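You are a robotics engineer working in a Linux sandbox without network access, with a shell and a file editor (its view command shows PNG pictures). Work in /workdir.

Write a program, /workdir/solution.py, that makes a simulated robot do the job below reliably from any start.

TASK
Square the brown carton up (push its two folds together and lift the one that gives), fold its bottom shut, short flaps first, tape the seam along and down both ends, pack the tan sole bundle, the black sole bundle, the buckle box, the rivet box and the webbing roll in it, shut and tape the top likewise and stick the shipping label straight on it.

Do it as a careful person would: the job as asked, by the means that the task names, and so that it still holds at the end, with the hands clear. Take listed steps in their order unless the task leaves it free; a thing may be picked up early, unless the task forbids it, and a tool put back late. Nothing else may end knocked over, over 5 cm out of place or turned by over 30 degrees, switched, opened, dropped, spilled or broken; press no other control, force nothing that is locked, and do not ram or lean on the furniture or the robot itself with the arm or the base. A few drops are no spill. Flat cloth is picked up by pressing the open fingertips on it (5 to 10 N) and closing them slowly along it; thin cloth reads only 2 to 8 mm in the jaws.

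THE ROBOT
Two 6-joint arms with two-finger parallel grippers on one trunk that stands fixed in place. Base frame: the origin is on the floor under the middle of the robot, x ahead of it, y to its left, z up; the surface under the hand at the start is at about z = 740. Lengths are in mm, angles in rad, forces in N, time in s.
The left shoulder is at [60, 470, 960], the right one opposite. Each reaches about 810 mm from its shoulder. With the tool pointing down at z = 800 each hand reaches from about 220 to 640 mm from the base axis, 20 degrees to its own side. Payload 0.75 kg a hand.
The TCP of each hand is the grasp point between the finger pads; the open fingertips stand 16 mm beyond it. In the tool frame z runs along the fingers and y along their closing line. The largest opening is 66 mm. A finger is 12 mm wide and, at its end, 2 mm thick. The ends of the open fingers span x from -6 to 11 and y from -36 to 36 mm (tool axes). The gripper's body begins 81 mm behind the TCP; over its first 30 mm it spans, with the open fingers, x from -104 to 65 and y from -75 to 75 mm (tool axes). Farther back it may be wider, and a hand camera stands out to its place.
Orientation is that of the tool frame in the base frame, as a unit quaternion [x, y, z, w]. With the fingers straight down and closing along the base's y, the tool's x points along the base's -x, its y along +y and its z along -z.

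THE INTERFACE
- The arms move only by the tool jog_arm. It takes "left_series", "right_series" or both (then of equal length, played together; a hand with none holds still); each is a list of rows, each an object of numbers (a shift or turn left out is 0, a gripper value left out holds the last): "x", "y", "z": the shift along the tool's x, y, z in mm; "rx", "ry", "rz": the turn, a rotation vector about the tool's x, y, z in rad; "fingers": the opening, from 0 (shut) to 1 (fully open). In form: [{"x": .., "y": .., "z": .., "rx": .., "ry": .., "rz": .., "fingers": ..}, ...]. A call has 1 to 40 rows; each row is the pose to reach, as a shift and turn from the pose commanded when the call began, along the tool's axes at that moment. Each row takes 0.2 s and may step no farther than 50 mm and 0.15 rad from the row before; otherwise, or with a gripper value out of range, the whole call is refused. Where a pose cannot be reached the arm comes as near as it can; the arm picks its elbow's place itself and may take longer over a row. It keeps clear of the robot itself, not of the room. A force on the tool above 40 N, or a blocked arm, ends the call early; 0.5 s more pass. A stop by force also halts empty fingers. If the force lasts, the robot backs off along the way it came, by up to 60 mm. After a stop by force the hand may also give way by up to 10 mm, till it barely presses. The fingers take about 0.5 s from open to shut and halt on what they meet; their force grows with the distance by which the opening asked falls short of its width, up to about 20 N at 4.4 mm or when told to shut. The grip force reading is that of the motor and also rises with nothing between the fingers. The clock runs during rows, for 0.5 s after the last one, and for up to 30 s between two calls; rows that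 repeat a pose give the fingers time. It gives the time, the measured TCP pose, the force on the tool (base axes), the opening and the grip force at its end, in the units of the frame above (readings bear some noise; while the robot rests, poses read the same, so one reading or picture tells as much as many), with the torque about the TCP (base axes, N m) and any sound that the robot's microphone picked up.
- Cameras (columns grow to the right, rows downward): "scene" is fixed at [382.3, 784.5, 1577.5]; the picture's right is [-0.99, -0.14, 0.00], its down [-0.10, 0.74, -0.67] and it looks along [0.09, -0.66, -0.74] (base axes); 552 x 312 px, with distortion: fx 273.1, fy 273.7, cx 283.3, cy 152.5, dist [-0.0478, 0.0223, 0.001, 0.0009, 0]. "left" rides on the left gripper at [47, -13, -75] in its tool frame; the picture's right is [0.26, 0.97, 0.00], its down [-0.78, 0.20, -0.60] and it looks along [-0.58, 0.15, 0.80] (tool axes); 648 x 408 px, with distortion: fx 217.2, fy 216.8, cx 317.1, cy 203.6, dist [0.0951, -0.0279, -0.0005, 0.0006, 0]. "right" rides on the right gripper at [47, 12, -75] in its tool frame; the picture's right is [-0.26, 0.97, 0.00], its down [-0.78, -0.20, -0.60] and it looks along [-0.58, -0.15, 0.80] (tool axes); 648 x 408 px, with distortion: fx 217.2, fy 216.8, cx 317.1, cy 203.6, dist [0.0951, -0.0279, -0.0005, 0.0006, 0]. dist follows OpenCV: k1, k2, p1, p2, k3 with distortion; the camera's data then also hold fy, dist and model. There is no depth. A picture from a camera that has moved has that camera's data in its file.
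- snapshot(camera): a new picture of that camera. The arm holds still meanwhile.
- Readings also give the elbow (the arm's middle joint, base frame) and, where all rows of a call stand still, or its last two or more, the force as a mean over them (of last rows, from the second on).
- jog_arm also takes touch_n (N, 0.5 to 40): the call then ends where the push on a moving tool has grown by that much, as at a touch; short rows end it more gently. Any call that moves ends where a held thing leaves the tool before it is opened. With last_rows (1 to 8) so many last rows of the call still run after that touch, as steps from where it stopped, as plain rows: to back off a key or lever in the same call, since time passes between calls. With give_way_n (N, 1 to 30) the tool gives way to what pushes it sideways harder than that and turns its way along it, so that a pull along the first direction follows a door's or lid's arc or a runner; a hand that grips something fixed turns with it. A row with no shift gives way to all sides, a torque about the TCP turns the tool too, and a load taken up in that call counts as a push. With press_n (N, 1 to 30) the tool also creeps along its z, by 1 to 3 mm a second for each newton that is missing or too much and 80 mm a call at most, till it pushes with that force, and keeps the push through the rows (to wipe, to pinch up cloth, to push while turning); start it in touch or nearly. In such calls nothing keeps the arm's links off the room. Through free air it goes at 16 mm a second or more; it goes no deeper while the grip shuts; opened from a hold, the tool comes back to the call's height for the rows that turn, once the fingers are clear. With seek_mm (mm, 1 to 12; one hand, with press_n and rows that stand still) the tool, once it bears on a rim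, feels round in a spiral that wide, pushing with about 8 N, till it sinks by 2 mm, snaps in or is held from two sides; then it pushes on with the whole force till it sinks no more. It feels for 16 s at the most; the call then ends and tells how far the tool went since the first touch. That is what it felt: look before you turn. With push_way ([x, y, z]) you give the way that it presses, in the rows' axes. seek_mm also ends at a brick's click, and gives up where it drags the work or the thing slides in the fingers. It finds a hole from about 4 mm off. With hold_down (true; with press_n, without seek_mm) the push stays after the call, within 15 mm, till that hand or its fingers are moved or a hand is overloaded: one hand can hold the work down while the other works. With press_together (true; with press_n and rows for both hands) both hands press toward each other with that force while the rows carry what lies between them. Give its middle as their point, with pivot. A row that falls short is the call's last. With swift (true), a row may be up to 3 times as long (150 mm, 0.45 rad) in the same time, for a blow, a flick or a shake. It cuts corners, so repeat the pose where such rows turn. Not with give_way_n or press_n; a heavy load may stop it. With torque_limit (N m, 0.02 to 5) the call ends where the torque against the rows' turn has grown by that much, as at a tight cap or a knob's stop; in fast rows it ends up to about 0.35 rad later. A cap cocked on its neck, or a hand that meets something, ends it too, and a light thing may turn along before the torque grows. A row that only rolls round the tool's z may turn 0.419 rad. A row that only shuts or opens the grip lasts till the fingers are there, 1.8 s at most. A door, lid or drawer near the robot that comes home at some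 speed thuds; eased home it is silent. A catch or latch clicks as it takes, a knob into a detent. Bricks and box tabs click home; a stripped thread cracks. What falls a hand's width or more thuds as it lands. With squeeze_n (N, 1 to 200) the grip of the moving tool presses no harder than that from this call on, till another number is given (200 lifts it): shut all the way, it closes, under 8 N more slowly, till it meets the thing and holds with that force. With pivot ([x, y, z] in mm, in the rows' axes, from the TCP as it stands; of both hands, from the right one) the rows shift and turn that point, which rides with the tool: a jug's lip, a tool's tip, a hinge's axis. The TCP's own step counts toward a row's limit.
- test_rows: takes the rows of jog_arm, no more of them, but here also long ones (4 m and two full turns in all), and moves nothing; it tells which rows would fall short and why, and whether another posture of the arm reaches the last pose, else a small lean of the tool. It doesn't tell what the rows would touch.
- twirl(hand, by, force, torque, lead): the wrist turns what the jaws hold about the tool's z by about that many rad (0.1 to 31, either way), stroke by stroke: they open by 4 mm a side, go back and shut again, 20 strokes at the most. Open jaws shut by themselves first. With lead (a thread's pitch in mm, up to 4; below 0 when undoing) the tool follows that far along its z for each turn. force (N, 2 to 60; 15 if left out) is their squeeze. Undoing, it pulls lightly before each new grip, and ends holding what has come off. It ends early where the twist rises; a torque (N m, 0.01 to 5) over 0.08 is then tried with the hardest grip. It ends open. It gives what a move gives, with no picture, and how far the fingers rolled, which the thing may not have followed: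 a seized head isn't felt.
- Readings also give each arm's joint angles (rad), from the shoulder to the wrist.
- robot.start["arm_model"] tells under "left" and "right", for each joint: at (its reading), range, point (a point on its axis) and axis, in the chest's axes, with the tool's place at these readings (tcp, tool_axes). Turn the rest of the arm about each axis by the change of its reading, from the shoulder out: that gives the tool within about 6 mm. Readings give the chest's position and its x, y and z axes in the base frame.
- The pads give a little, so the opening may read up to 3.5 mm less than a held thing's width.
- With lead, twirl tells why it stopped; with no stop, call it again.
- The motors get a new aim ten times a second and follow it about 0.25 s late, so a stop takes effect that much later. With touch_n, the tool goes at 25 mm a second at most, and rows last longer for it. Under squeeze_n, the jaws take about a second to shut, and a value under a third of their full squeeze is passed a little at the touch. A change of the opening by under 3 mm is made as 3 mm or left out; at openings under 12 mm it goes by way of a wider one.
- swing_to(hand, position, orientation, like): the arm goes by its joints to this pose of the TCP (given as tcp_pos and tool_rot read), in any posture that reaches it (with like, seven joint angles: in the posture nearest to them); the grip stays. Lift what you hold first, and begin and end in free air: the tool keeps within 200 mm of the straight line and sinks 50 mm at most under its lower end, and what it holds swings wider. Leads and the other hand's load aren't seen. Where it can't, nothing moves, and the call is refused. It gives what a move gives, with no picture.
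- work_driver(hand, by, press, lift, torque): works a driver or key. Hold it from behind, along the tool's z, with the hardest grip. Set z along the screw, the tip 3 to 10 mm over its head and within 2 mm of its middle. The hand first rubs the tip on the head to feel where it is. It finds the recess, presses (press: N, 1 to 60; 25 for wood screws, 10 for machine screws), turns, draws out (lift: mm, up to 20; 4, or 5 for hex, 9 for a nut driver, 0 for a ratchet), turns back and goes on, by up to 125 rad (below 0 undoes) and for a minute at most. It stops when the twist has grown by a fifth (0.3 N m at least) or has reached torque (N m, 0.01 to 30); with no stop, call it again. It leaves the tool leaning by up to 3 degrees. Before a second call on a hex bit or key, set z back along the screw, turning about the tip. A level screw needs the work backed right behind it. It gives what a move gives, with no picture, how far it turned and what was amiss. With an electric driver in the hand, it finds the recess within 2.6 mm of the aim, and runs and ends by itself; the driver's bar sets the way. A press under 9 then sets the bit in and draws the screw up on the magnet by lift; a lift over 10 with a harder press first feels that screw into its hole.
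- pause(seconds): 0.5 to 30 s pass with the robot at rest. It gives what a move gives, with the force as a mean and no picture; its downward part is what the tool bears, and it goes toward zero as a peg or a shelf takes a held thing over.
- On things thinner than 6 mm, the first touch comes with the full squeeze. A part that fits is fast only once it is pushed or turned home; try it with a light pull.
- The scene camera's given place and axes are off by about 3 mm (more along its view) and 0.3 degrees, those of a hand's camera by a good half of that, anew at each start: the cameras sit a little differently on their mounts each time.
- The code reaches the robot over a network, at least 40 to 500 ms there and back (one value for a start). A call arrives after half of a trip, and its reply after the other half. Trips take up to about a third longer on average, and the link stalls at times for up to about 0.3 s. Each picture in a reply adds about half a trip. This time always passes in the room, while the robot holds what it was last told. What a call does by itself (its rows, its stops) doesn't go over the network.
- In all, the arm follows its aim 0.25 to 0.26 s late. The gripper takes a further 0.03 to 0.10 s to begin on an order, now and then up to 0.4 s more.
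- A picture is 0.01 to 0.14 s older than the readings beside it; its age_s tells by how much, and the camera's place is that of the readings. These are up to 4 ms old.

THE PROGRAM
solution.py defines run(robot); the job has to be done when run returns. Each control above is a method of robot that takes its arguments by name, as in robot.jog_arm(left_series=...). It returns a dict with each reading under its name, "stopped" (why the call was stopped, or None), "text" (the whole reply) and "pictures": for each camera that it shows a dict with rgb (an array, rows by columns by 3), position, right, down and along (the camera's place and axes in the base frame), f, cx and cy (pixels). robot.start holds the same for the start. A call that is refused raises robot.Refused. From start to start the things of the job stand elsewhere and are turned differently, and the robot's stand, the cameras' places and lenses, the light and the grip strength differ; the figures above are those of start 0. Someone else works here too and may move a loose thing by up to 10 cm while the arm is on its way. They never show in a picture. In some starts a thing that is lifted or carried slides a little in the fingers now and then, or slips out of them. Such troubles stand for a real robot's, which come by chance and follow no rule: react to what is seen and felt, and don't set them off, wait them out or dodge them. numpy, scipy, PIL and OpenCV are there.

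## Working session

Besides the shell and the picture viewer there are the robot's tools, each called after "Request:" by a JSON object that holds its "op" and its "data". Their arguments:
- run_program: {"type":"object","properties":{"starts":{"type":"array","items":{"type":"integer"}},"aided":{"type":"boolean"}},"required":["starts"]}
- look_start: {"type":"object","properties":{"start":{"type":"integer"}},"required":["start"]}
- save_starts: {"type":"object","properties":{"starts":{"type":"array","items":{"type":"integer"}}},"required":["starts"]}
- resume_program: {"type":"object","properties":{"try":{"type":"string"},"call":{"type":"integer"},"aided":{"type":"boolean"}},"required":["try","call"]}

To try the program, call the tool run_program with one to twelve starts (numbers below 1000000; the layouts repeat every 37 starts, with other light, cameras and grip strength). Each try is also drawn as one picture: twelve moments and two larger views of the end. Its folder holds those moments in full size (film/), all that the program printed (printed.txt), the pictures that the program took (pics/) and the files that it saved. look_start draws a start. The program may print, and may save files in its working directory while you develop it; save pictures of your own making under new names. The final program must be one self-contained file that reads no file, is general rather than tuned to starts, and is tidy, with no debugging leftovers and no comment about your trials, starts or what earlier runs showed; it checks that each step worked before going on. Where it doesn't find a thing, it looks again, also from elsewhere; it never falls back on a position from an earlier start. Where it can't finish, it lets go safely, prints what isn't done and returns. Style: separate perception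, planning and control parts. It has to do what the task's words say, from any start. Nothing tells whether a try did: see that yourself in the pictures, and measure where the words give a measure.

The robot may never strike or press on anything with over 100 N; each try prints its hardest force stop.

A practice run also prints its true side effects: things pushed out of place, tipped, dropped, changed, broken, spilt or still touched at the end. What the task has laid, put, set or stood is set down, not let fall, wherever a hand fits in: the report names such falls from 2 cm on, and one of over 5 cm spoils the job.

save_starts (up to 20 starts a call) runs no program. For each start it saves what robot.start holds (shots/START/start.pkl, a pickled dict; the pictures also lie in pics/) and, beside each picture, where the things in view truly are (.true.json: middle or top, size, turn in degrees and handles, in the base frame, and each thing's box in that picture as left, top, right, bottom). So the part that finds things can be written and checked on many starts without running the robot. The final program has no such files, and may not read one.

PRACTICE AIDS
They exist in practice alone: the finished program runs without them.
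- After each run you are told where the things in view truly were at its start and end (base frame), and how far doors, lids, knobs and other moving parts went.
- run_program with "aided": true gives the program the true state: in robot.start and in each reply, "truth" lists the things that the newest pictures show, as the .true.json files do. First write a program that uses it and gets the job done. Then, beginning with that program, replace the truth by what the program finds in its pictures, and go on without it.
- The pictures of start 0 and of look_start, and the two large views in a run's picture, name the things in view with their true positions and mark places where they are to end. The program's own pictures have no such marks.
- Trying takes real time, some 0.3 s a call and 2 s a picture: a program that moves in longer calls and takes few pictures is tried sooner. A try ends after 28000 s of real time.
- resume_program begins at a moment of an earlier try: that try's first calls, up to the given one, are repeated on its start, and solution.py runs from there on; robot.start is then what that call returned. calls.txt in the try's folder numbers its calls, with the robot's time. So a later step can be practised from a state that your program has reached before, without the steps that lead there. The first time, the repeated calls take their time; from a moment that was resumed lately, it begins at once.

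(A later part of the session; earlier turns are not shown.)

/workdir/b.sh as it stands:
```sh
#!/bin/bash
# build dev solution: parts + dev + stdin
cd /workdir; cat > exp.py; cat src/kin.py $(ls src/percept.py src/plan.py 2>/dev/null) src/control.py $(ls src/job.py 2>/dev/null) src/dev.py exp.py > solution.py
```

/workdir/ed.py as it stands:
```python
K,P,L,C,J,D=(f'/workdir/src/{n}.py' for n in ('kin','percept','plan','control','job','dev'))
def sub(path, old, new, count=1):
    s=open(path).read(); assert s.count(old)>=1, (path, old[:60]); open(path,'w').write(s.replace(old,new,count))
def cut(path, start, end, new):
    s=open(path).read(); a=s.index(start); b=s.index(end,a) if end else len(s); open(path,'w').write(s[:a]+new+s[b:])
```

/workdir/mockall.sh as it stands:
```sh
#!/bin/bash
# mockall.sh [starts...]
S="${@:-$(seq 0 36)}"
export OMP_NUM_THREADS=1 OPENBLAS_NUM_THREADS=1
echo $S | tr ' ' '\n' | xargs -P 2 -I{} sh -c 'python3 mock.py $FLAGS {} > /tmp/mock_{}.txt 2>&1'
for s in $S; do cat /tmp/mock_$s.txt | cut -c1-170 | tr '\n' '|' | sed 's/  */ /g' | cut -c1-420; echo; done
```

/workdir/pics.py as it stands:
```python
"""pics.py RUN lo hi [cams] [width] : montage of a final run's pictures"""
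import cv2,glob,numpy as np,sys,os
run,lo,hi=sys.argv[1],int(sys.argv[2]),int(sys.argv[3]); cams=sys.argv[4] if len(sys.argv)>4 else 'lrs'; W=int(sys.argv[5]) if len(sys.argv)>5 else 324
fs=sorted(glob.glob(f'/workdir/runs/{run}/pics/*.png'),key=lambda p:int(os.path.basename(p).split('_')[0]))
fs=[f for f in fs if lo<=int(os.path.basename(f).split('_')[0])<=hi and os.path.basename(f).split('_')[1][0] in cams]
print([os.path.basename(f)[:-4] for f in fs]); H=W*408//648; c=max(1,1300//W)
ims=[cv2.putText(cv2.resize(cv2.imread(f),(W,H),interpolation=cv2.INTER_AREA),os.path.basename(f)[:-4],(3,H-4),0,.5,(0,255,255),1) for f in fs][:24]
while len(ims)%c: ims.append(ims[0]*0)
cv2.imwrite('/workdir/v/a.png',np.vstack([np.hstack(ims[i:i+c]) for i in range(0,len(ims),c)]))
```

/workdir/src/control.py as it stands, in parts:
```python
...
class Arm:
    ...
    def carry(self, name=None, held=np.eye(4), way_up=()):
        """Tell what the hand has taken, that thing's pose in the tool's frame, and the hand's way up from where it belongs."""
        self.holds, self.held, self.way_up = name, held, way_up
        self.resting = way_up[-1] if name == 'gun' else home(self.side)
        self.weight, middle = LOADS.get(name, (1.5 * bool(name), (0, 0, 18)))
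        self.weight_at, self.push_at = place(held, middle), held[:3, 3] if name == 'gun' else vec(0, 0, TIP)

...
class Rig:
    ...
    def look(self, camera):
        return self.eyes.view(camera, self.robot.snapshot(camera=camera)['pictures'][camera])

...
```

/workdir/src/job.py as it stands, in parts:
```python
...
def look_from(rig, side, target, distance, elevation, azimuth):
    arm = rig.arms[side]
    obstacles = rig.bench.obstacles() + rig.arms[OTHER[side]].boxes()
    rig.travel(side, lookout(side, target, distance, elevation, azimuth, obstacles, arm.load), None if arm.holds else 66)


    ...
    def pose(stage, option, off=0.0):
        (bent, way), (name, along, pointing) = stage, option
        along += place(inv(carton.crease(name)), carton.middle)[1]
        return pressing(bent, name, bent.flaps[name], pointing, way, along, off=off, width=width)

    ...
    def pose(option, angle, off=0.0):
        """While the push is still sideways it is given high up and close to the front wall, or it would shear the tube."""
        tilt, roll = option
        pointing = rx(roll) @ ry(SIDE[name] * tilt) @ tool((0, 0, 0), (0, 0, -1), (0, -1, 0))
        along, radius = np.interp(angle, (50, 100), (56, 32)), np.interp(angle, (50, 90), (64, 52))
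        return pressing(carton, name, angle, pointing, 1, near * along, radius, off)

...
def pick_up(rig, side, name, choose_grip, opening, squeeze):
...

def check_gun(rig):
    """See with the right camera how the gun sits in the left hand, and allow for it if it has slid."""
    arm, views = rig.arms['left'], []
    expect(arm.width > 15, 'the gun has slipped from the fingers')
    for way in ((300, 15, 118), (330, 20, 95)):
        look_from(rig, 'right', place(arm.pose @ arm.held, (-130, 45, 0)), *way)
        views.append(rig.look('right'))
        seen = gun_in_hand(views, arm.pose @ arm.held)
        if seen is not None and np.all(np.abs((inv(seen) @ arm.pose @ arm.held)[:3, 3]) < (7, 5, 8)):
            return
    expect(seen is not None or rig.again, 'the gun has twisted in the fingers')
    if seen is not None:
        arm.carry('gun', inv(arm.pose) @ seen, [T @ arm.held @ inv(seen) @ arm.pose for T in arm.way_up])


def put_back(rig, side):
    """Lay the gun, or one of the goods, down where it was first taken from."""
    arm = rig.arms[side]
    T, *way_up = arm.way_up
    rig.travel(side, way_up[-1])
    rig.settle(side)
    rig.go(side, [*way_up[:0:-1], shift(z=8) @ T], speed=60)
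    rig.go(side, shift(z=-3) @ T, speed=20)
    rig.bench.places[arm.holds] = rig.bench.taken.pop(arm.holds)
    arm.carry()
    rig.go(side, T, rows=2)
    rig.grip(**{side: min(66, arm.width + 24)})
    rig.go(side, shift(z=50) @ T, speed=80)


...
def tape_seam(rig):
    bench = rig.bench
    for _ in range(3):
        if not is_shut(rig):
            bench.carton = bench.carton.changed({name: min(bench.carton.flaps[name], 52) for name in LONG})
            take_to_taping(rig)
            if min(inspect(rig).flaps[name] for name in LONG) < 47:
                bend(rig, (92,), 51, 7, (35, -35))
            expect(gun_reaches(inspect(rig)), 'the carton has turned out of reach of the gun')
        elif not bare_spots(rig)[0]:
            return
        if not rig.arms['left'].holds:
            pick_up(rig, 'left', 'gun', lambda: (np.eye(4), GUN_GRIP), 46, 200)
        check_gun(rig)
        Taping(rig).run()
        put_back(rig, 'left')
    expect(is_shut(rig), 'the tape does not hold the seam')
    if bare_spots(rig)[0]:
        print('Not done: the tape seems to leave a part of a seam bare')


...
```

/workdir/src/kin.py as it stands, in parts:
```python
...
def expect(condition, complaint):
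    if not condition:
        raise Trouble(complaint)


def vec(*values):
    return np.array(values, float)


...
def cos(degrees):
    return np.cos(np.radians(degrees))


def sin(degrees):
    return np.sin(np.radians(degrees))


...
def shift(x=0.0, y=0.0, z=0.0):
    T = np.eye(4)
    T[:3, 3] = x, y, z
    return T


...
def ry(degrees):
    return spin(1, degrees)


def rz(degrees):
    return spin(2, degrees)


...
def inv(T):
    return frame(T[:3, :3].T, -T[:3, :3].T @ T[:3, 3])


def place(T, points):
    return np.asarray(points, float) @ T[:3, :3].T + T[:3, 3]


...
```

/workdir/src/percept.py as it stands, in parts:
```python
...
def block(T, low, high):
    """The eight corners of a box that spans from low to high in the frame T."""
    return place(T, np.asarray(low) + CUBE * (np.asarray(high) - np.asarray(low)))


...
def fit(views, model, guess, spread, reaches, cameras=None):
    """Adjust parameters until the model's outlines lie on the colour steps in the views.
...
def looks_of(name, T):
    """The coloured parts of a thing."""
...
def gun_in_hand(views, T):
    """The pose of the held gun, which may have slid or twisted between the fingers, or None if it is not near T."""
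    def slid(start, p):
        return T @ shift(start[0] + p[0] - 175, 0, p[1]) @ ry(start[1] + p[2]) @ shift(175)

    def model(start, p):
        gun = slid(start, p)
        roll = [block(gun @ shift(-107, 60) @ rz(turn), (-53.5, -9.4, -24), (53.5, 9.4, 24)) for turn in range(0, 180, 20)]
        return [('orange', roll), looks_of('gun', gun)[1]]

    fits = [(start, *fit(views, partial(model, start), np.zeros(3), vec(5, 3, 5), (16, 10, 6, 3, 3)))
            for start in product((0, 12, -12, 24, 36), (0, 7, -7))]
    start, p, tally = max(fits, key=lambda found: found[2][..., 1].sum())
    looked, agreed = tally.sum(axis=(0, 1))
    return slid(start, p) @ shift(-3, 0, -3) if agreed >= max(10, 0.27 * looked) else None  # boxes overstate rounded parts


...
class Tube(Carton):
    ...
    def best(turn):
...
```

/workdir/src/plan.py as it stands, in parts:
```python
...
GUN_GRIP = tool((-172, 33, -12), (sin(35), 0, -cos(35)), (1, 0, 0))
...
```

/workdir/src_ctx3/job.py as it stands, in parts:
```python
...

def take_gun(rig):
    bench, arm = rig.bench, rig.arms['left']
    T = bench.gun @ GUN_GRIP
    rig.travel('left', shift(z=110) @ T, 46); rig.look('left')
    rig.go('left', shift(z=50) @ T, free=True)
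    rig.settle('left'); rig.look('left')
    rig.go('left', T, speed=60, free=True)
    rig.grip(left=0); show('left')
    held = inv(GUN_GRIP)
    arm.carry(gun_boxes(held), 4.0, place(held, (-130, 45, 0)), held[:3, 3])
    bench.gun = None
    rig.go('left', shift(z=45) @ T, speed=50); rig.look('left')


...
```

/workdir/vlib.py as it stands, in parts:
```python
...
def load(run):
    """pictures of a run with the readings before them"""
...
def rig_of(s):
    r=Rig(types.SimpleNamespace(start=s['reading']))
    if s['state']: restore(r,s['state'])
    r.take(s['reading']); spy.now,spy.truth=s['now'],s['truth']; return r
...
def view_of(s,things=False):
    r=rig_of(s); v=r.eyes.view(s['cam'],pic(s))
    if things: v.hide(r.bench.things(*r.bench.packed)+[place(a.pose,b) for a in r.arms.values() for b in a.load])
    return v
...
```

```bash
cd /workdir && cat vlib.py; grep -h "   gun " runs/08[5-9]_*/log.txt runs/09[0-5]_*/log.txt 2>/dev/null | awk '{$1="";$2="";$3="";print}' | sort | uniq -c | sort -rn | head -70; ls -d runs/08[5-9]_* runs/09[0-5]_* | tr '\n' ' '
```

```text
import pickle,numpy as np,cv2,sys,glob,types
for f in ('kin','percept','plan','control','job','dev'): exec(compile(open(f'/workdir/src/{f}.py').read(),f'/workdir/src/{f}.py','exec'))
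spy=types.SimpleNamespace(now={},truth={},shear=2.0,n=0,t=0)
def load(run):
    """pictures of a run with the readings before them"""
    lg=pickle.load(open(f'/workdir/runs/{run}/log.pkl','rb')); out=[]; last=None; truth={}
    for e in lg:
        r=e['reply']; now={t['name']:t for t in r.get('truth',[])}; truth=dict(truth,**now)
        if 'left_joint angles' in r: last=r
        for c,p in r['cams'].items():
            out.append(dict(n=e['n'],cam=c,meta=p,file=f'/workdir/runs/{run}/p{e["n"]:03d}_{c}.png',reading=last,truth=truth,now=now,state=e.get('state'),tag=e.get('tag')))
    return out
def rig_of(s):
    r=Rig(types.SimpleNamespace(start=s['reading']))
    if s['state']: restore(r,s['state'])
    r.take(s['reading']); spy.now,spy.truth=s['now'],s['truth']; return r
def pic(s): return dict(s['meta'],rgb=cv2.imread(s['file'])[:,:,::-1])
def view_of(s,things=False):
    r=rig_of(s); v=r.eyes.view(s['cam'],pic(s))
    if things: v.hide(r.bench.things(*r.bench.packed)+[place(a.pose,b) for a in r.arms.values() for b in a.load])
    return v
def draw(v,parts,scale=1,wire=False):
    im=np.clip(v.rgb,0,255).astype(np.uint8)[:,:,::-1].copy(); im[v.hidden>0]=im[v.hidden>0]//2+np.uint8([40,0,0])
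    im=cv2.resize(im,None,fx=scale,fy=scale,interpolation=cv2.INTER_CUBIC)
    for c,solids in parts:
        if wire:
            pairs=edges_of(solids); share=np.tile(np.linspace(0,1,25),len(pairs)); pairs=np.repeat(pairs,25,0)
        else: pairs,share,normal=v.outline(solids)
        if not len(pairs): continue
        px,ok=v.project(along_edges(np.concatenate(solids),pairs,share))
        for u in px[ok]: cv2.circle(im,tuple(np.round((u+.5)*scale-.5).astype(int).tolist()),0 if wire else 1,(255,0,255),-1)
    return im
def tile(ims,cols,path):
    H=max(i.shape[0] for i in ims);W=max(i.shape[1] for i in ims); M=np.zeros(((len(ims)+cols-1)//cols*H,cols*W,3),np.uint8)
    for k,i in enumerate(ims): M[k//cols*H:k//cols*H+i.shape[0],k%cols*W:k%cols*W+i.shape[1]]=i
    cv2.imwrite(path,M)
def grey(a): return cv2.cvtColor(np.clip(128+127*a,0,255).astype(np.uint8),cv2.COLOR_GRAY2BGR)
def face(v,F,x0,x1,y0,y1,px=3,step=20):
    """picture rectified on the xy plane of frame F (x right, y up)"""
    Y,X=np.meshgrid(np.arange(y1,y0,-1/px),np.arange(x0,x1,1/px),indexing='ij')
    p,ok=v.project(place(F,np.dstack([X,Y,0*X]).reshape(-1,3))); p=np.where(ok[:,None],p,-50).reshape(*X.shape,2)
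    im=np.clip(v.sample(v.rgb,p),0,255).astype(np.uint8)[:,:,::-1].copy()
    for y in range(int(np.ceil(y0/step)*step),int(y1),step):
        r=int((y1-y)*px); cv2.putText(im,str(y),(0,r+4),0,.35,(0,255,255),1)
        for x in range(int(np.ceil(x0/step)*step),int(x1),step): cv2.circle(im,(int((x-x0)*px),r),1,(0,255,255),-1)
    for x in range(int(np.ceil(x0/step)*step),int(x1),step): cv2.putText(im,str(x),(int((x-x0)*px)-10,10),0,.35,(0,255,255),1)
    return im
      3    gun None TRUE 17 1
      2    gun None TRUE 16 -1
      1    gun [7. 0. 7.] TRUE 0 -3
      1    gun [7. 0. 7.] TRUE -1 2
      1    gun [7. 0. 4.] TRUE -0 0
      1    gun [6. 0. 9.] TRUE -0 -3
      1    gun [6. 0. 8.] TRUE -1 -3
      1    gun [6. 0. 4.] TRUE -0 2
      1    gun [6. 0. 2.] TRUE 1 4
      1    gun [5. 0. 5.] TRUE 2 1
      1    gun [5. 0. 5.] TRUE -2 -3
      1    gun [5. 0. 4.] TRUE -1 -2
      1    gun [4. 0. 6.] TRUE -1 2
      1    gun [4. 0. 4.] TRUE -0 -0
      1    gun [4. 0. 2.] TRUE -1 3
      1    gun [4. 0. 2.] TRUE -0 -5
      1    gun [3. 0. 6.] TRUE -1 2
      1    gun [3. 0. 5.] TRUE 2 3
      1    gun [3. 0. 5.] TRUE -1 -5
      1    gun [3. 0. 4.] TRUE -1 -3
      1    gun [3. 0. 4.] TRUE -1 -1
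      1    gun [3. 0. 3.] TRUE 0 3
      1    gun [3. 0. 3.] TRUE -1 0
      1    gun [3. 0. 2.] TRUE 1 -4
      1    gun [3. 0. 2.] TRUE -2 2
      1    gun [3. 0. 2.] TRUE -2 -6
      1    gun [3. 0. 1.] TRUE 0 -2
      1    gun [3. 0. 1.] TRUE -1 -2
      1    gun [3. 0. 1.] TRUE -0 -3
      1    gun [27. 0. 17.] TRUE 23 18
      1    gun [26. -0. 16.] TRUE 23 16
      1    gun [2. 0. 5.] TRUE 1 2
      1    gun [2. 0. 5.] TRUE 1 -3
      1    gun [2. 0. 4.] TRUE -1 5
      1    gun [2. 0. 3.] TRUE -1 3
      1    gun [2. 0. 3.] TRUE -0 -0
      1    gun [2. 0. 2.] TRUE 0 -4
      1    gun [2. 0. 1.] TRUE 0 3
      1    gun [2. 0. 1.] TRUE -2 1
      1    gun [2. 0. 0.] TRUE -1 -0
      1    gun [1. 0. 3.] TRUE -3 4
      1    gun [1. 0. 3.] TRUE -0 -2
      1    gun [1. 0. 3.] TRUE -0 -1
      1    gun [1. 0. 2.] TRUE -2 -4
      1    gun [1. 0. 2.] TRUE -1 2
      1    gun [1. 0. 2.] TRUE -1 -6
      1    gun [1. 0. 1.] TRUE -1 0
      1    gun [0. 0. 3.] TRUE -4 -3
      1    gun [0. 0. 3.] TRUE -2 -2
      1    gun [-3. 0. 3.] TRUE -2 -1
      1    gun [-2. 0. 3.] TRUE -4 4
      1    gun [-2. 0. 2.] TRUE -3 -1
      1    gun [-2. 0. 11.] TRUE -0 -1
      1    gun [-2. 0. 1.] TRUE -2 -2
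      1    gun [-2. 0. -8.] TRUE -1 -14
      1    gun [-2. 0. -7.] TRUE -2 -12
      1    gun [-2. 0. -1.] TRUE -1 -5
      1    gun [-2. 0. -1.] TRUE -1 -4
      1    gun [-2. 0. -1.] TRUE -1 -1
      1    gun [-2. -0. 3.] TRUE -0 4
      1    gun [-2. -0. 1.] TRUE -0 3
      1    gun [-1. 0. 6.] TRUE 0 5
      1    gun [-1. 0. 4.] TRUE -2 0
      1    gun [-1. 0. 3.] TRUE 1 -0
      1    gun [-1. 0. 3.] TRUE -2 -1
      1    gun [-1. 0. 2.] TRUE -1 -0
      1    gun [-1. 0. 1.] TRUE 0 0
      1    gun [-1. 0. -2.] TRUE -1 -4
      1    gun [-1. 0. -1.] TRUE 1 -11
      1    gun [-1. -0. -1.] TRUE -2 -6
runs/085_start160 runs/085_start166 runs/085_start171 runs/085_start182 runs/085_start183 runs/085_start201 runs/085_start204 runs/085_start207 runs/085_start212 runs/085_start215 runs/085_start218 runs/085_start221 runs/086_start166 runs/086_start183 runs/086_start212 runs/086_start221 runs/086_start222 runs/086_start223 runs/086_start224 runs/086_start225 runs/086_start226 runs/086_start229 runs/086_start232 runs/086_start233 runs/087_start233 runs/088_start233 runs/089_start233 runs/090_start240 runs/090_start241 runs/090_start242 runs/090_start244 runs/090_start245 runs/090_start246 runs/090_start247 runs/090_start248 runs/090_start249 runs/090_start250 runs/090_start265 runs/090_start268 runs/091_start300 runs/091_start303 runs/091_start306 runs/091_start309 runs/091_start312 runs/091_start314 runs/091_start315 runs/091_start318 runs/091_start321 runs/091_start324 runs/091_start327 runs/091_start330 runs/092_start324 runs/093_start324 runs/094_start324 runs/095_start324 
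```

```bash
cd /workdir && python3 pics.py 097_start408 640 662 lrs 324
```

```text
['640_right', '654_left', '655_right', '656_scene', '658_right', '660_right']
```

```bash
cd /workdir && ls runs/097_start408/pics/*.png | xargs -n1 basename | sort -n | tail -48 | tr '\n' ' '; python3 pics.py 097_start408 606 662 r 432
```

```text
558_right.png 559_scene.png 562_left.png 563_scene.png 580_right.png 581_scene.png 604_left.png 605_right.png 606_scene.png 612_left.png 613_right.png 614_scene.png 623_left.png 624_right.png 625_scene.png 628_left.png 630_left.png 638_right.png 640_right.png 654_left.png 655_right.png 656_scene.png 658_right.png 660_right.png 663_right.png 664_scene.png 680_left.png 681_right.png 682_scene.png 684_left.png 686_left.png 688_left.png 690_left.png 692_left.png 694_left.png 696_left.png 698_left.png 706_left.png 707_right.png 708_scene.png 710_left.png 712_left.png 714_left.png 716_left.png 718_left.png 720_left.png 722_left.png 724_left.png ['613_right', '624_right', '638_right', '640_right', '655_right', '658_right', '660_right']
```

View /workdir/v/a.png

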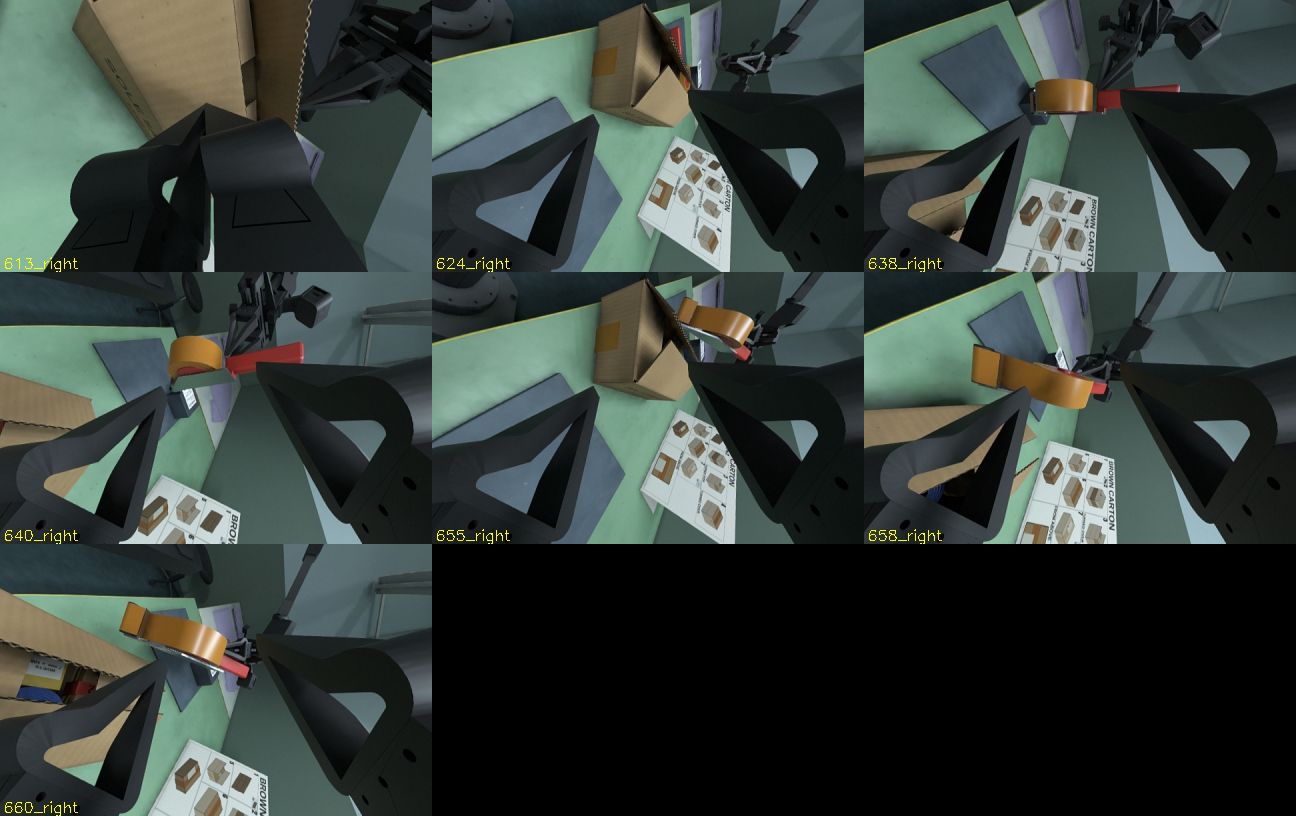

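```bash
cd /workdir && cat > t54.py <<'E'
from vlib import *
import re,os,time,pickle
cases=[]
for run in sorted(glob.glob('/workdir/runs/08[56]_*')+glob.glob('/workdir/runs/090_*')):
    run=os.path.basename(run)
    ns=[int(l.split()[0]) for l in open(f'/workdir/runs/{run}/log.txt') if '    gun ' in l]
    if not ns: continue
    S={s['n']:s for s in load(run) if s['cam']=='right'}
    prev=None
    for n in ns:
        if n not in S: continue
        s=S[n]
        if prev and n-prev['n']<=3: cases[-1].append(s)
        else: cases.append([s])
        prev=s
pickle.dump(cases,open('/workdir/cache/guncases.pkl','wb')); print(len(cases),sum(len(c)>1 for c in cases))
E
python3 t54.py; nproc; python3 - <<'E'
import sys; sys.path.insert(0,'/workdir')
from vlib import *
import time
cases=pickle.load(open('/workdir/cache/guncases.pkl','rb'))
s=cases[0][0]; v=view_of(s); r=rig_of(s); a=r.arms['left']; T=a.pose@a.held
t=time.time(); print(gun_in_hand([v],T) is not None, time.time()-t)
E
```

```text
97 14
2
True 0.5629472732543945
```

```bash
cd /workdir && cat > t55.py <<'E'
from vlib import *
import time
cases=pickle.load(open('/workdir/cache/guncases.pkl','rb'))
part=int(sys.argv[1]); rng=np.random.default_rng(part)
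def wide(views, T, starts):
    def slid(start, p):
        return T @ shift(start[0] + p[0] - 175, 0, start[1] + p[1]) @ ry(start[2] + p[2]) @ shift(175)
    def model(start, p):
        gun = slid(start, p)
        roll = [block(gun @ shift(-107, 60) @ rz(turn), (-53.5, -9.4, -24), (53.5, 9.4, 24)) for turn in range(0, 180, 20)]
        return [('orange', roll), looks_of('gun', gun)[1]]
    fits = [(start, *fit(views, partial(model, start), np.zeros(3), vec(5, 3, 5), (16, 10, 6, 3, 3))) for start in starts]
    return [(start, slid(start,p)@shift(-3,0,-3), *tally.sum(axis=(0,1))) for start,p,tally in fits]
def desc(T,G):
    D=inv(T)@G; return np.r_[(place(D,(-175,0,0))-(-175,0,0))[[0,2]], np.degrees(np.arctan2(-D[2,0],D[0,0]))].round(0)
starts=list(product((0,12,-12,24,36),(0,-12,-24),(0,8,-8,18,-18)))
out=[]
for k,c in enumerate(cases):
    if k%2!=part: continue
    views=[view_of(s) for s in c]; r=rig_of(c[0]); a=r.arms['left']; T=a.pose@a.held
    t=c[0]['now'].get('red tape gun'); tr=None
    if t:
        cc,h=place(inv(T),t['centre']),place(inv(T),t['handles'][0]); tw=np.degrees(np.arctan2(h[2]-cc[2],93))
        tr=np.array([cc[0]+141,cc[2]+34*np.sin(np.radians(tw)),tw]).round(0)
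    for n in range(1,len(views)+1):
        f=wide(views[:n],T,starts)
        narrow=max([x for x in f if x[0][1]==0 and abs(x[0][2])<10],key=lambda x:x[3]); best=max(f,key=lambda x:x[3])
        out.append((k,n,tr,[(x[0],desc(T,x[1]),x[2],x[3]) for x in f]))
        if np.abs(desc(T,narrow[1])-desc(T,best[1])).max()>2: print(k,n,'true',tr,'narrow',desc(T,narrow[1]),narrow[2:],'wide',desc(T,best[1]),best[2:])
pickle.dump(out,open(f'/workdir/cache/gunfits{part}.pkl','wb'))
E
export OMP_NUM_THREADS=1 OPENBLAS_NUM_THREADS=1; (python3 t55.py 0 & python3 t55.py 1; wait) 2>&1 | sed 's/np.float64//g'
```

```text
65 1 true [10. -7. -5.] narrow [  9.  -4. -11.] ((85.0), (34.0)) wide [ 11. -12.  -6.] ((86.0), (49.0))
65 2 true [10. -7. -5.] narrow [ 9. -3.  3.] ((151.0), (58.0)) wide [ 10. -12.  -6.] ((155.0), (83.0))
```

```bash
cd /workdir && python3 - <<'E'
from ed import *
sub(P,'''    def slid(start, p):
        return T @ shift(start[0] + p[0] - 175, 0, p[1]) @ ry(start[1] + p[2]) @ shift(175)
''','''    def slid(start, p):
        along, out, twist = start + p
        return T @ shift(along - 175, 0, out) @ ry(twist) @ shift(175)
''')
sub(P,"for start in product((0, 12, -12, 24, 36), (0, 7, -7))]","for start in product((0, 12, -12, 24, 36), (0, -12, -24), (0, 8, -8, 18, -18))]")
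E
cat > t56.py <<'E'
from vlib import *
cases=pickle.load(open('/workdir/cache/guncases.pkl','rb'))
part=int(sys.argv[1]); rng=np.random.default_rng(part)
def desc(T,G):
    D=inv(T)@G; return np.r_[(place(D,(-175,0,0))-(-175,0,0))[[0,2]], np.degrees(np.arctan2(-D[2,0],D[0,0]))].round(0)
errs=[]
for k,c in enumerate(cases):
    if k%2!=part: continue
    views=[view_of(s) for s in c]; r=rig_of(c[0]); a=r.arms['left']; T=a.pose@a.held
    G=gun_in_hand(views,T)
    if G is None: print(k,'none'); continue
    if k%4<2: d=np.array([rng.uniform(-5,30),rng.uniform(-27,0),rng.uniform(-22,22)])
    else: d=np.array([rng.uniform(-5,30),rng.uniform(-27,0),rng.choice([-1,1])*rng.uniform(25,80)])
    B=G@inv(shift(d[0]-175,0,d[1])@ry(d[2])@shift(175))
    H=gun_in_hand(views,B)
    if k%4<2:
        e=None if H is None else desc(G,H)
        if e is None or np.abs(e).max()>3: print(k,len(views),d.round(),'->',e)
    elif H is not None: print('far',k,len(views),d.round(),'->',desc(B,H))
E
export OMP_NUM_THREADS=1 OPENBLAS_NUM_THREADS=1; (python3 t56.py 0 & python3 t56.py 1; wait) 2>&1 | sed 's/np.float64//g'
```

```text
17 1 [ 14. -20. -15.] -> [-4. -6. -4.]
25 1 [ -3. -10.  16.] -> [ 4.  0. -0.]
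41 1 [  5. -21.   6.] -> [0. 4. 3.]
61 1 [ 8. -7.  7.] -> [  0.   6. -10.]
69 1 [ -2. -20.  12.] -> [-1.  4. -3.]
73 1 [10. -9. -2.] -> [ 1.  7. -6.]
85 2 [27. -8.  0.] -> [1. 4. 3.]
far 91 1 [ 5. -6. 33.] -> [ 6. -2. 21.]
8 1 [ -4.  -7. -14.] -> [ 5.  1. -1.]
far 18 1 [18. -8. 32.] -> [19. -3. 21.]
28 1 [  3. -10. -18.] -> [ 0. -4. -3.]
52 1 [21. -8. 19.] -> [-3. -5. -4.]
64 1 [  4. -12.  -3.] -> [ 4.  1. -0.]
```

```bash
cd /workdir && python3 - <<'E'
import pickle,numpy as np
o=pickle.load(open('cache/gunfits0.pkl','rb'))+pickle.load(open('cache/gunfits1.pkl','rb'))
B=[(k,n,tr,max(f,key=lambda x:x[3])) for k,n,tr,f in o]
A=np.array([b[3][1] for b in B]); print(np.percentile(A,[0,2,10,50,90,98,100],axis=0))
for b in B:
    if abs(b[3][1][1])>5 or abs(b[3][1][2])>5: print(b[0],b[1],b[2],b[3][1],b[3][2:])
print(np.percentile([b[3][3]/b[3][2] for b in B],[0,2,10,50]))
E
python3 - <<'E'
import sys; sys.path.insert(0,'/workdir')
from ed import *
cut(J,'def check_gun(rig):','def put_back(rig, side):','''def gun_sits_well(rig):
    """See with the right camera how the gun sits in the left hand, and allow for it if it has slid."""
    arm, views = rig.arms['left'], []
    expect(arm.width > 15, 'the gun has slipped from the fingers')
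    for way in ((300, 15, 118), (330, 20, 95)):
        look_from(rig, 'right', place(arm.pose @ arm.held, (-130, 45, 0)), *way)
        views.append(rig.look('right'))
        seen = gun_in_hand(views, arm.pose @ arm.held)
        if seen is not None and np.all(np.abs((inv(seen) @ arm.pose @ arm.held)[:3, 3]) < (7, 5, 8)):
            break
    else:
        if seen is None:
            return False
        arm.carry('gun', inv(arm.pose) @ seen, [T @ arm.held @ inv(seen) @ arm.pose for T in arm.way_up])
    grip = inv(arm.held)
    return grip[2, 3] < GUN_GRIP[2, 3] + 10 and grip[:3, 2] @ GUN_GRIP[:3, 2] > cos(12)


def take_gun(rig):
    """Pick the gun up, and once more if it does not sit well."""
    for last in (False, True):
        if not rig.arms['left'].holds:
            pick_up(rig, 'left', 'gun', lambda: (np.eye(4), GUN_GRIP), 46, 200)
        if gun_sits_well(rig) or last:
            return
        put_back(rig, 'left')


''')
sub(J,'''        if not rig.arms['left'].holds:
            pick_up(rig, 'left', 'gun', lambda: (np.eye(4), GUN_GRIP), 46, 200)
        check_gun(rig)
''','''        take_gun(rig)
''')
E
cd /workdir; cat ed.py; grep -n "check_gun\|gun_in_hand" src/*.py mock.py; grep -n "def take_gun" -B22 -A16 src/job.py
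```

```text
[[ -7.  -12.   -6. ]
 [ -5.   -6.8  -5. ]
 [ -4.   -3.   -1. ]
 [  0.   -2.    0. ]
 [ 10.    1.    3. ]
 [ 17.8   2.    6. ]
 [ 19.    2.    6. ]]
22 1 [-4.  0. -1.] [-7. -6. -2.] (np.float64(68.0), np.float64(41.0))
90 1 [-1.  2.  5.] [2. 1. 6.] (np.float64(74.0), np.float64(35.0))
90 2 [-1.  2.  5.] [2. 1. 6.] (np.float64(135.0), np.float64(70.0))
92 2 [8. 5. 6.] [10.  2.  6.] (np.float64(143.0), np.float64(75.0))
15 1 [-1.  3.  5.] [-0.  0.  6.] (np.float64(74.0), np.float64(36.0))
27 1 [ 5. -8.  1.] [ 7. -7.  1.] (np.float64(87.0), np.float64(52.0))
65 1 [10. -7. -5.] [ 11. -12.  -6.] (np.float64(86.0), np.float64(49.0))
65 2 [10. -7. -5.] [ 10. -12.  -6.] (np.float64(155.0), np.float64(83.0))
[0.27848101 0.35282949 0.43589744 0.50632911]
K,P,L,C,J,D=(f'/workdir/src/{n}.py' for n in ('kin','percept','plan','control','job','dev'))
def sub(path, old, new, count=1):
    s=open(path).read(); assert s.count(old)>=1, (path, old[:60]); open(path,'w').write(s.replace(old,new,count))
def cut(path, start, end, new):
    s=open(path).read(); a=s.index(start); b=s.index(end,a) if end else len(s); open(path,'w').write(s[:a]+new+s[b:])
src/dev.py:161:    wrapped('gun_in_hand', None, ingun)
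src/job.py:442:        seen = gun_in_hand(views, arm.pose @ arm.held)
src/percept.py:518:def gun_in_hand(views, T):
mock.py:55:    ns['lies_in']=lambda *a:True; ns['gun_in_hand']=lambda v,T:T
431-    del bench.places[name]
432-    rig.go(side, way_up, speed=60)
433-
434-
435-def gun_sits_well(rig):
436-    """See with the right camera how the gun sits in the left hand, and allow for it if it has slid."""
437-    arm, views = rig.arms['left'], []
438-    expect(arm.width > 15, 'the gun has slipped from the fingers')
439-    for way in ((300, 15, 118), (330, 20, 95)):
440-        look_from(rig, 'right', place(arm.pose @ arm.held, (-130, 45, 0)), *way)
441-        views.append(rig.look('right'))
442-        seen = gun_in_hand(views, arm.pose @ arm.held)
443-        if seen is not None and np.all(np.abs((inv(seen) @ arm.pose @ arm.held)[:3, 3]) < (7, 5, 8)):
444-            break
445-    else:
446-        if seen is None:
447-            return False
448-        arm.carry('gun', inv(arm.pose) @ seen, [T @ arm.held @ inv(seen) @ arm.pose for T in arm.way_up])
449-    grip = inv(arm.held)
450-    return grip[2, 3] < GUN_GRIP[2, 3] + 10 and grip[:3, 2] @ GUN_GRIP[:3, 2] > cos(12)
451-
452-
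453:def take_gun(rig):
454-    """Pick the gun up, and once more if it does not sit well."""
455-    for last in (False, True):
456-        if not rig.arms['left'].holds:
457-            pick_up(rig, 'left', 'gun', lambda: (np.eye(4), GUN_GRIP), 46, 200)
458-        if gun_sits_well(rig) or last:
459-            return
460-        put_back(rig, 'left')
461-
462-
463-def put_back(rig, side):
464-    """Lay the gun, or one of the goods, down where it was first taken from."""
465-    arm = rig.arms[side]
466-    T, *way_up = arm.way_up
467-    rig.travel(side, way_up[-1])
468-    rig.settle(side)
469-    rig.go(side, [*way_up[:0:-1], shift(z=8) @ T], speed=60)
```

```bash
cd /workdir && ./b.sh <<'E'
AID=False
E
time ./mockall.sh 0 6 18 22 35 1
```

```text
[0] 494 finished| calls 496 sim 1186s cpu 30s|

[6] 513 finished| calls 515 sim 1209s cpu 31s open_tube/r/tan s:2|

[18] 493 finished| calls 495 sim 1181s cpu 40s|

[22] 508 finished| calls 510 sim 1213s cpu 30s open_tube/l/gun:3|

[35] 506 finished| calls 508 sim 1194s cpu 31s shift_flat/l/gun:3 shift_flat/r/tan s:3 open_tube/l/gun:2 open_tube/r/tan s:-3|

[1] 474 finished| calls 476 sim 1138s cpu 25s|

real	1m37.430s
user	3m9.044s
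sys	0m0.266s
```

Request:
{"op": "run_program", "data": {"starts": [408,422,442], "aided": true}}

```text
start 408: the program ran to its end; ended at 1462 s after 714 calls; force stops 0; side effects: none; picture: runs/098_start408/film.png
truly, at the start (base frame, mm): tan sole bundle middle [405.0, -250.0, 768.0], turned -87.0 degrees; brown carton inside top [395.0, 100.0, 823.0], turned -90.0 degrees; black sole bundle middle [405.0, -340.0, 768.0], turned -87.0 degrees; buckle box middle [560.0, -242.0, 767.0], turned -94.0 degrees; rivet box middle [560.0, -320.0, 765.0], turned -94.0 degrees; webbing roll middle [545.0, -403.0, 761.0], turned -90.0 degrees; shipping label middle [525.0, 460.0, 824.0], turned -90.0 degrees; brown carton left bottom flap middle [353.0, 130.0, 748.0], turned to 0.0 degrees (shut 90.0, open 0.0); brown carton front bottom flap middle [349.0, 100.0, 742.0], turned to 0.0 degrees (shut 90.0, open 0.0); brown carton left wall middle [440.0, 130.0, 748.0], turned to 2.0 degrees (shut 90.0, open 0.0); brown carton back bottom flap middle [349.0, -60.0, 751.0], turned to 0.0 degrees (shut 90.0, open 0.0); brown carton right bottom flap middle [353.0, -90.0, 745.0], turned to -0.0 degrees (shut 90.0, open 0.0); brown carton left top flap middle [527.0, 130.0, 748.0], turned to 0.0 degrees (shut 90.0, open 0.0); brown carton back wall middle [440.0, -60.0, 751.0], turned to 178.0 degrees (shut 90.0, open 0.0); sample board middle [470.0, -325.0, 744.0], turned -90.0 degrees; brown carton front top flap middle [531.0, 100.0, 742.0], turned to 0.0 degrees (shut 90.0, open 0.0)
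truly, at the end (base frame, mm): brown carton middle [446.0, -74.0, 792.0], turned -126.0 degrees; shipping label middle [344.0, -8.0, 845.0], turned -36.0 degrees; red tape gun middle [456.0, 313.0, 778.0], turned 1.0 degrees; tape and label board middle [460.0, 385.0, 744.0], turned -90.0 degrees; sample board middle [470.0, -325.0, 744.0], turned -90.0 degrees; label feeder middle [551.0, 460.0, 786.0], turned -90.0 degrees; brown carton right top flap middle [337.0, -84.0, 839.0], turned to 90.0 degrees (shut 90.0, open 0.0); brown carton right wall middle [313.0, -117.0, 792.0], turned to 88.9 degrees (shut 90.0, open 0.0); brown carton front top flap middle [413.0, -50.0, 843.0], turned to 90.3 degrees (shut 90.0, open 0.0); brown carton left top flap middle [422.0, 30.0, 839.0], turned to 90.0 degrees (shut 90.0, open 0.0); brown carton left wall middle [445.0, 64.0, 792.0], turned to 88.9 degrees (shut 90.0, open 0.0); brown carton back top flap middle [345.0, -4.0, 843.0], turned to 90.2 degrees (shut 90.0, open 0.0)
truly, parts that move: brown carton left bottom flap turns from 90 (shut) to 0 (open) degrees: 0 at the start, 0 to 135.6 on the way, 89.7 at the end; brown carton front bottom flap turns from 90 (shut) to 0 (open) degrees: 0 at the start, 0 to 90.3 on the way, 90.1 at the end; brown carton left wall turns from 90 (shut) to 0 (open) degrees: 2 at the start, 2 to 135 on the way, 88.9 at the end; brown carton back bottom flap turns from 90 (shut) to 0 (open) degrees: 0 at the start, -6.9 to 90.3 on the way, 90 at the end; brown carton right bottom flap turns from 90 (shut) to 0 (open) degrees: -0 at the start, -0 to 140.9 on the way, 89.7 at the end; brown carton left top flap turns from 90 (shut) to 0 (open) degrees: 0 at the start, 0 to 133.9 on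 the way, 90 at the end; brown carton back wall turns from 90 (shut) to 0 (open) degrees: 178 at the start, 45 to 178 on the way, 91.1 at the end; brown carton front top flap turns from 90 (shut) to 0 (open) degrees: 0 at the start, -77.6 to 90.3 on the way, 90.3 at the end
419 Trouble: a move was stopped: stopped in row 4 (right hand): the held thing left the tool; the commanded pose is now the measured one
712 finished

start 422: the program ran to its end; ended at 1292 s after 728 calls; force stops 0; side effects: none; picture: runs/098_start422/film.png
truly, at the start (base frame, mm): brown carton middle [433.0, 100.0, 742.0], turned -83.0 degrees; tan sole bundle middle [352.0, -251.0, 768.0], turned -78.0 degrees; brown carton inside top [388.0, 94.0, 823.0], turned -83.0 degrees; black sole bundle middle [367.0, -340.0, 768.0], turned -78.0 degrees; buckle box middle [504.0, -218.0, 767.0], turned -85.0 degrees; rivet box middle [517.0, -295.0, 765.0], turned -85.0 degrees; webbing roll middle [516.0, -379.0, 761.0], turned -81.0 degrees; shipping label middle [495.0, 457.0, 824.0], turned -90.0 degrees; brown carton left bottom flap middle [342.0, 119.0, 748.0], turned to 0.0 degrees (shut 90.0, open 0.0); brown carton front bottom flap middle [342.0, 89.0, 742.0], turned to 0.0 degrees (shut 90.0, open 0.0); brown carton left wall middle [429.0, 129.0, 748.0], turned to 2.0 degrees (shut 90.0, open 0.0); brown carton back bottom flap middle [361.0, -70.0, 751.0], turned to 0.0 degrees (shut 90.0, open 0.0); sample board middle [429.0, -315.0, 744.0], turned -81.0 degrees; brown carton back wall middle [451.0, -59.0, 751.0], turned to 178.0 degrees (shut 90.0, open 0.0); red tape gun middle [422.0, 308.0, 778.0], turned 0.0 degrees; brown carton left top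 flap middle [516.0, 140.0, 748.0], turned to 0.0 degrees (shut 90.0, open 0.0)
truly, at the end (base frame, mm): brown carton middle [442.0, -73.0, 792.0], turned -131.0 degrees; shipping label middle [346.0, 4.0, 845.0], turned -41.0 degrees; red tape gun middle [428.0, 306.0, 778.0], turned -2.0 degrees; tape and label board middle [429.0, 383.0, 744.0], turned -90.0 degrees; sample board middle [429.0, -315.0, 744.0], turned -81.0 degrees; label feeder middle [521.0, 457.0, 786.0], turned -90.0 degrees; brown carton right top flap middle [333.0, -73.0, 839.0], turned to 90.0 degrees (shut 90.0, open 0.0); brown carton right wall middle [307.0, -104.0, 792.0], turned to 90.0 degrees (shut 90.0, open 0.0); brown carton front top flap middle [411.0, -46.0, 843.0], turned to 90.3 degrees (shut 90.0, open 0.0); brown carton left top flap middle [426.0, 35.0, 839.0], turned to 90.0 degrees (shut 90.0, open 0.0); brown carton back top flap middle [349.0, 8.0, 843.0], turned to 90.2 degrees (shut 90.0, open 0.0); brown carton left wall middle [453.0, 65.0, 792.0], turned to 90.0 degrees (shut 90.0, open 0.0); brown carton back wall middle [318.0, 34.0, 792.0], turned to 90.0 degrees (shut 90.0, open 0.0)
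truly, parts that move: brown carton left bottom flap turns from 90 (shut) to 0 (open) degrees: 0 at the start, -1.1 to 130 on the way, 89.8 at the end; brown carton front bottom flap turns from 90 (shut) to 0 (open) degrees: 0 at the start, -0.6 to 90.3 on the way, 90.1 at the end; brown carton left wall turns from 90 (shut) to 0 (open) degrees: 2 at the start, 2 to 135 on the way, 90 at the end; brown carton back bottom flap turns from 90 (shut) to 0 (open) degrees: 0 at the start, -6.5 to 90.3 on the way, 90 at the end; brown carton back wall turns from 90 (shut) to 0 (open) degrees: 178 at the start, 45 to 178 on the way, 90 at the end; brown carton left top flap turns from 90 (shut) to 0 (open) degrees: 0 at the start, 0 to 135.1 on the way, 90 at the end; brown carton right bottom flap turns from 90 (shut) to 0 (open) degrees: -0 at the start, -0 to 137.6 on the way, 89.7 at the end; brown carton right wall turns from 90 (shut) to 0 (open) degrees: 2 at the start, 2 to 92.4 on the way, 90 at the end
726 finished

start 442: the program ran to its end; ended at 1498 s after 809 calls; force stops 0; side effects: none; picture: runs/098_start442/film.png
truly, at the start (base frame, mm): tan sole bundle middle [405.0, -327.0, 768.0], turned -85.0 degrees; brown carton inside top [443.0, 19.0, 823.0], turned -96.0 degrees; black sole bundle middle [407.0, -417.0, 768.0], turned -85.0 degrees; buckle box middle [560.0, -315.0, 767.0], turned -92.0 degrees; rivet box middle [562.0, -393.0, 765.0], turned -92.0 degrees; webbing roll middle [549.0, -477.0, 761.0], turned -88.0 degrees; shipping label middle [525.0, 360.0, 824.0], turned -90.0 degrees; brown carton left bottom flap middle [403.0, 53.0, 748.0], turned to 0.0 degrees (shut 90.0, open 0.0); brown carton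 front bottom flap middle [396.0, 24.0, 742.0], turned to 0.0 degrees (shut 90.0, open 0.0); sample board middle [472.0, -401.0, 744.0], turned -88.0 degrees; brown carton left wall middle [490.0, 44.0, 748.0], turned to 2.0 degrees (shut 90.0, open 0.0); red tape gun middle [454.0, 210.0, 778.0], turned 0.0 degrees; brown carton right bottom flap middle [379.0, -166.0, 745.0], turned to -0.0 degrees (shut 90.0, open 0.0); brown carton right wall middle [466.0, -175.0, 745.0], turned to 2.0 degrees (shut 90.0, open 0.0); brown carton back bottom flap middle [379.0, -135.0, 751.0], turned to 0.0 degrees (shut 90.0, open 0.0); brown carton back wall middle [469.0, -145.0, 751.0], turned to 178.0 degrees (shut 90.0, open 0.0)
truly, at the end (base frame, mm): brown carton middle [448.0, -97.0, 792.0], turned -131.0 degrees; shipping label middle [355.0, -20.0, 845.0], turned -41.0 degrees; sample board middle [472.0, -401.0, 744.0], turned -88.0 degrees; tape and label board middle [460.0, 285.0, 744.0], turned -90.0 degrees; label feeder middle [551.0, 360.0, 786.0], turned -90.0 degrees; red tape gun middle [455.0, 211.0, 778.0], turned 1.0 degrees; brown carton right top flap middle [339.0, -97.0, 839.0], turned to 90.0 degrees (shut 90.0, open 0.0); brown carton right wall middle [312.0, -128.0, 792.0], turned to 89.6 degrees (shut 90.0, open 0.0); brown carton front top flap middle [417.0, -70.0, 843.0], turned to 90.3 degrees (shut 90.0, open 0.0); brown carton back top flap middle [354.0, -17.0, 843.0], turned to 90.2 degrees (shut 90.0, open 0.0); brown carton left top flap middle [432.0, 10.0, 839.0], turned to 90.0 degrees (shut 90.0, open 0.0); brown carton left wall middle [459.0, 41.0, 792.0], turned to 89.6 degrees (shut 90.0, open 0.0)
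truly, parts that move: brown carton left bottom flap turns from 90 (shut) to 0 (open) degrees: 0 at the start, 0 to 135.5 on the way, 89.8 at the end; brown carton front bottom flap turns from 90 (shut) to 0 (open) degrees: 0 at the start, -0.8 to 90.3 on the way, 90 at the end; brown carton left wall turns from 90 (shut) to 0 (open) degrees: 2 at the start, 2 to 135 on the way, 89.6 at the end; brown carton right bottom flap turns from 90 (shut) to 0 (open) degrees: -0 at the start, -0 to 135.6 on the way, 89.7 at the end; brown carton right wall turns from 90 (shut) to 0 (open) degrees: 2 at the start, 2 to 94.9 on the way, 89.6 at the end; brown carton back bottom flap turns from 90 (shut) to 0 (open) degrees: 0 at the start, -4.7 to 90.3 on the way, 90 at the end; brown carton back wall turns from 90 (shut) to 0 (open) degrees: 178 at the start, 45 to 178 on the way, 90.4 at the end; brown carton back top flap turns from 90 (shut) to 0 (open) degrees: 0 at the start, -79.3 to 90.3 on the way, 90.2 at the end
807 finished
```

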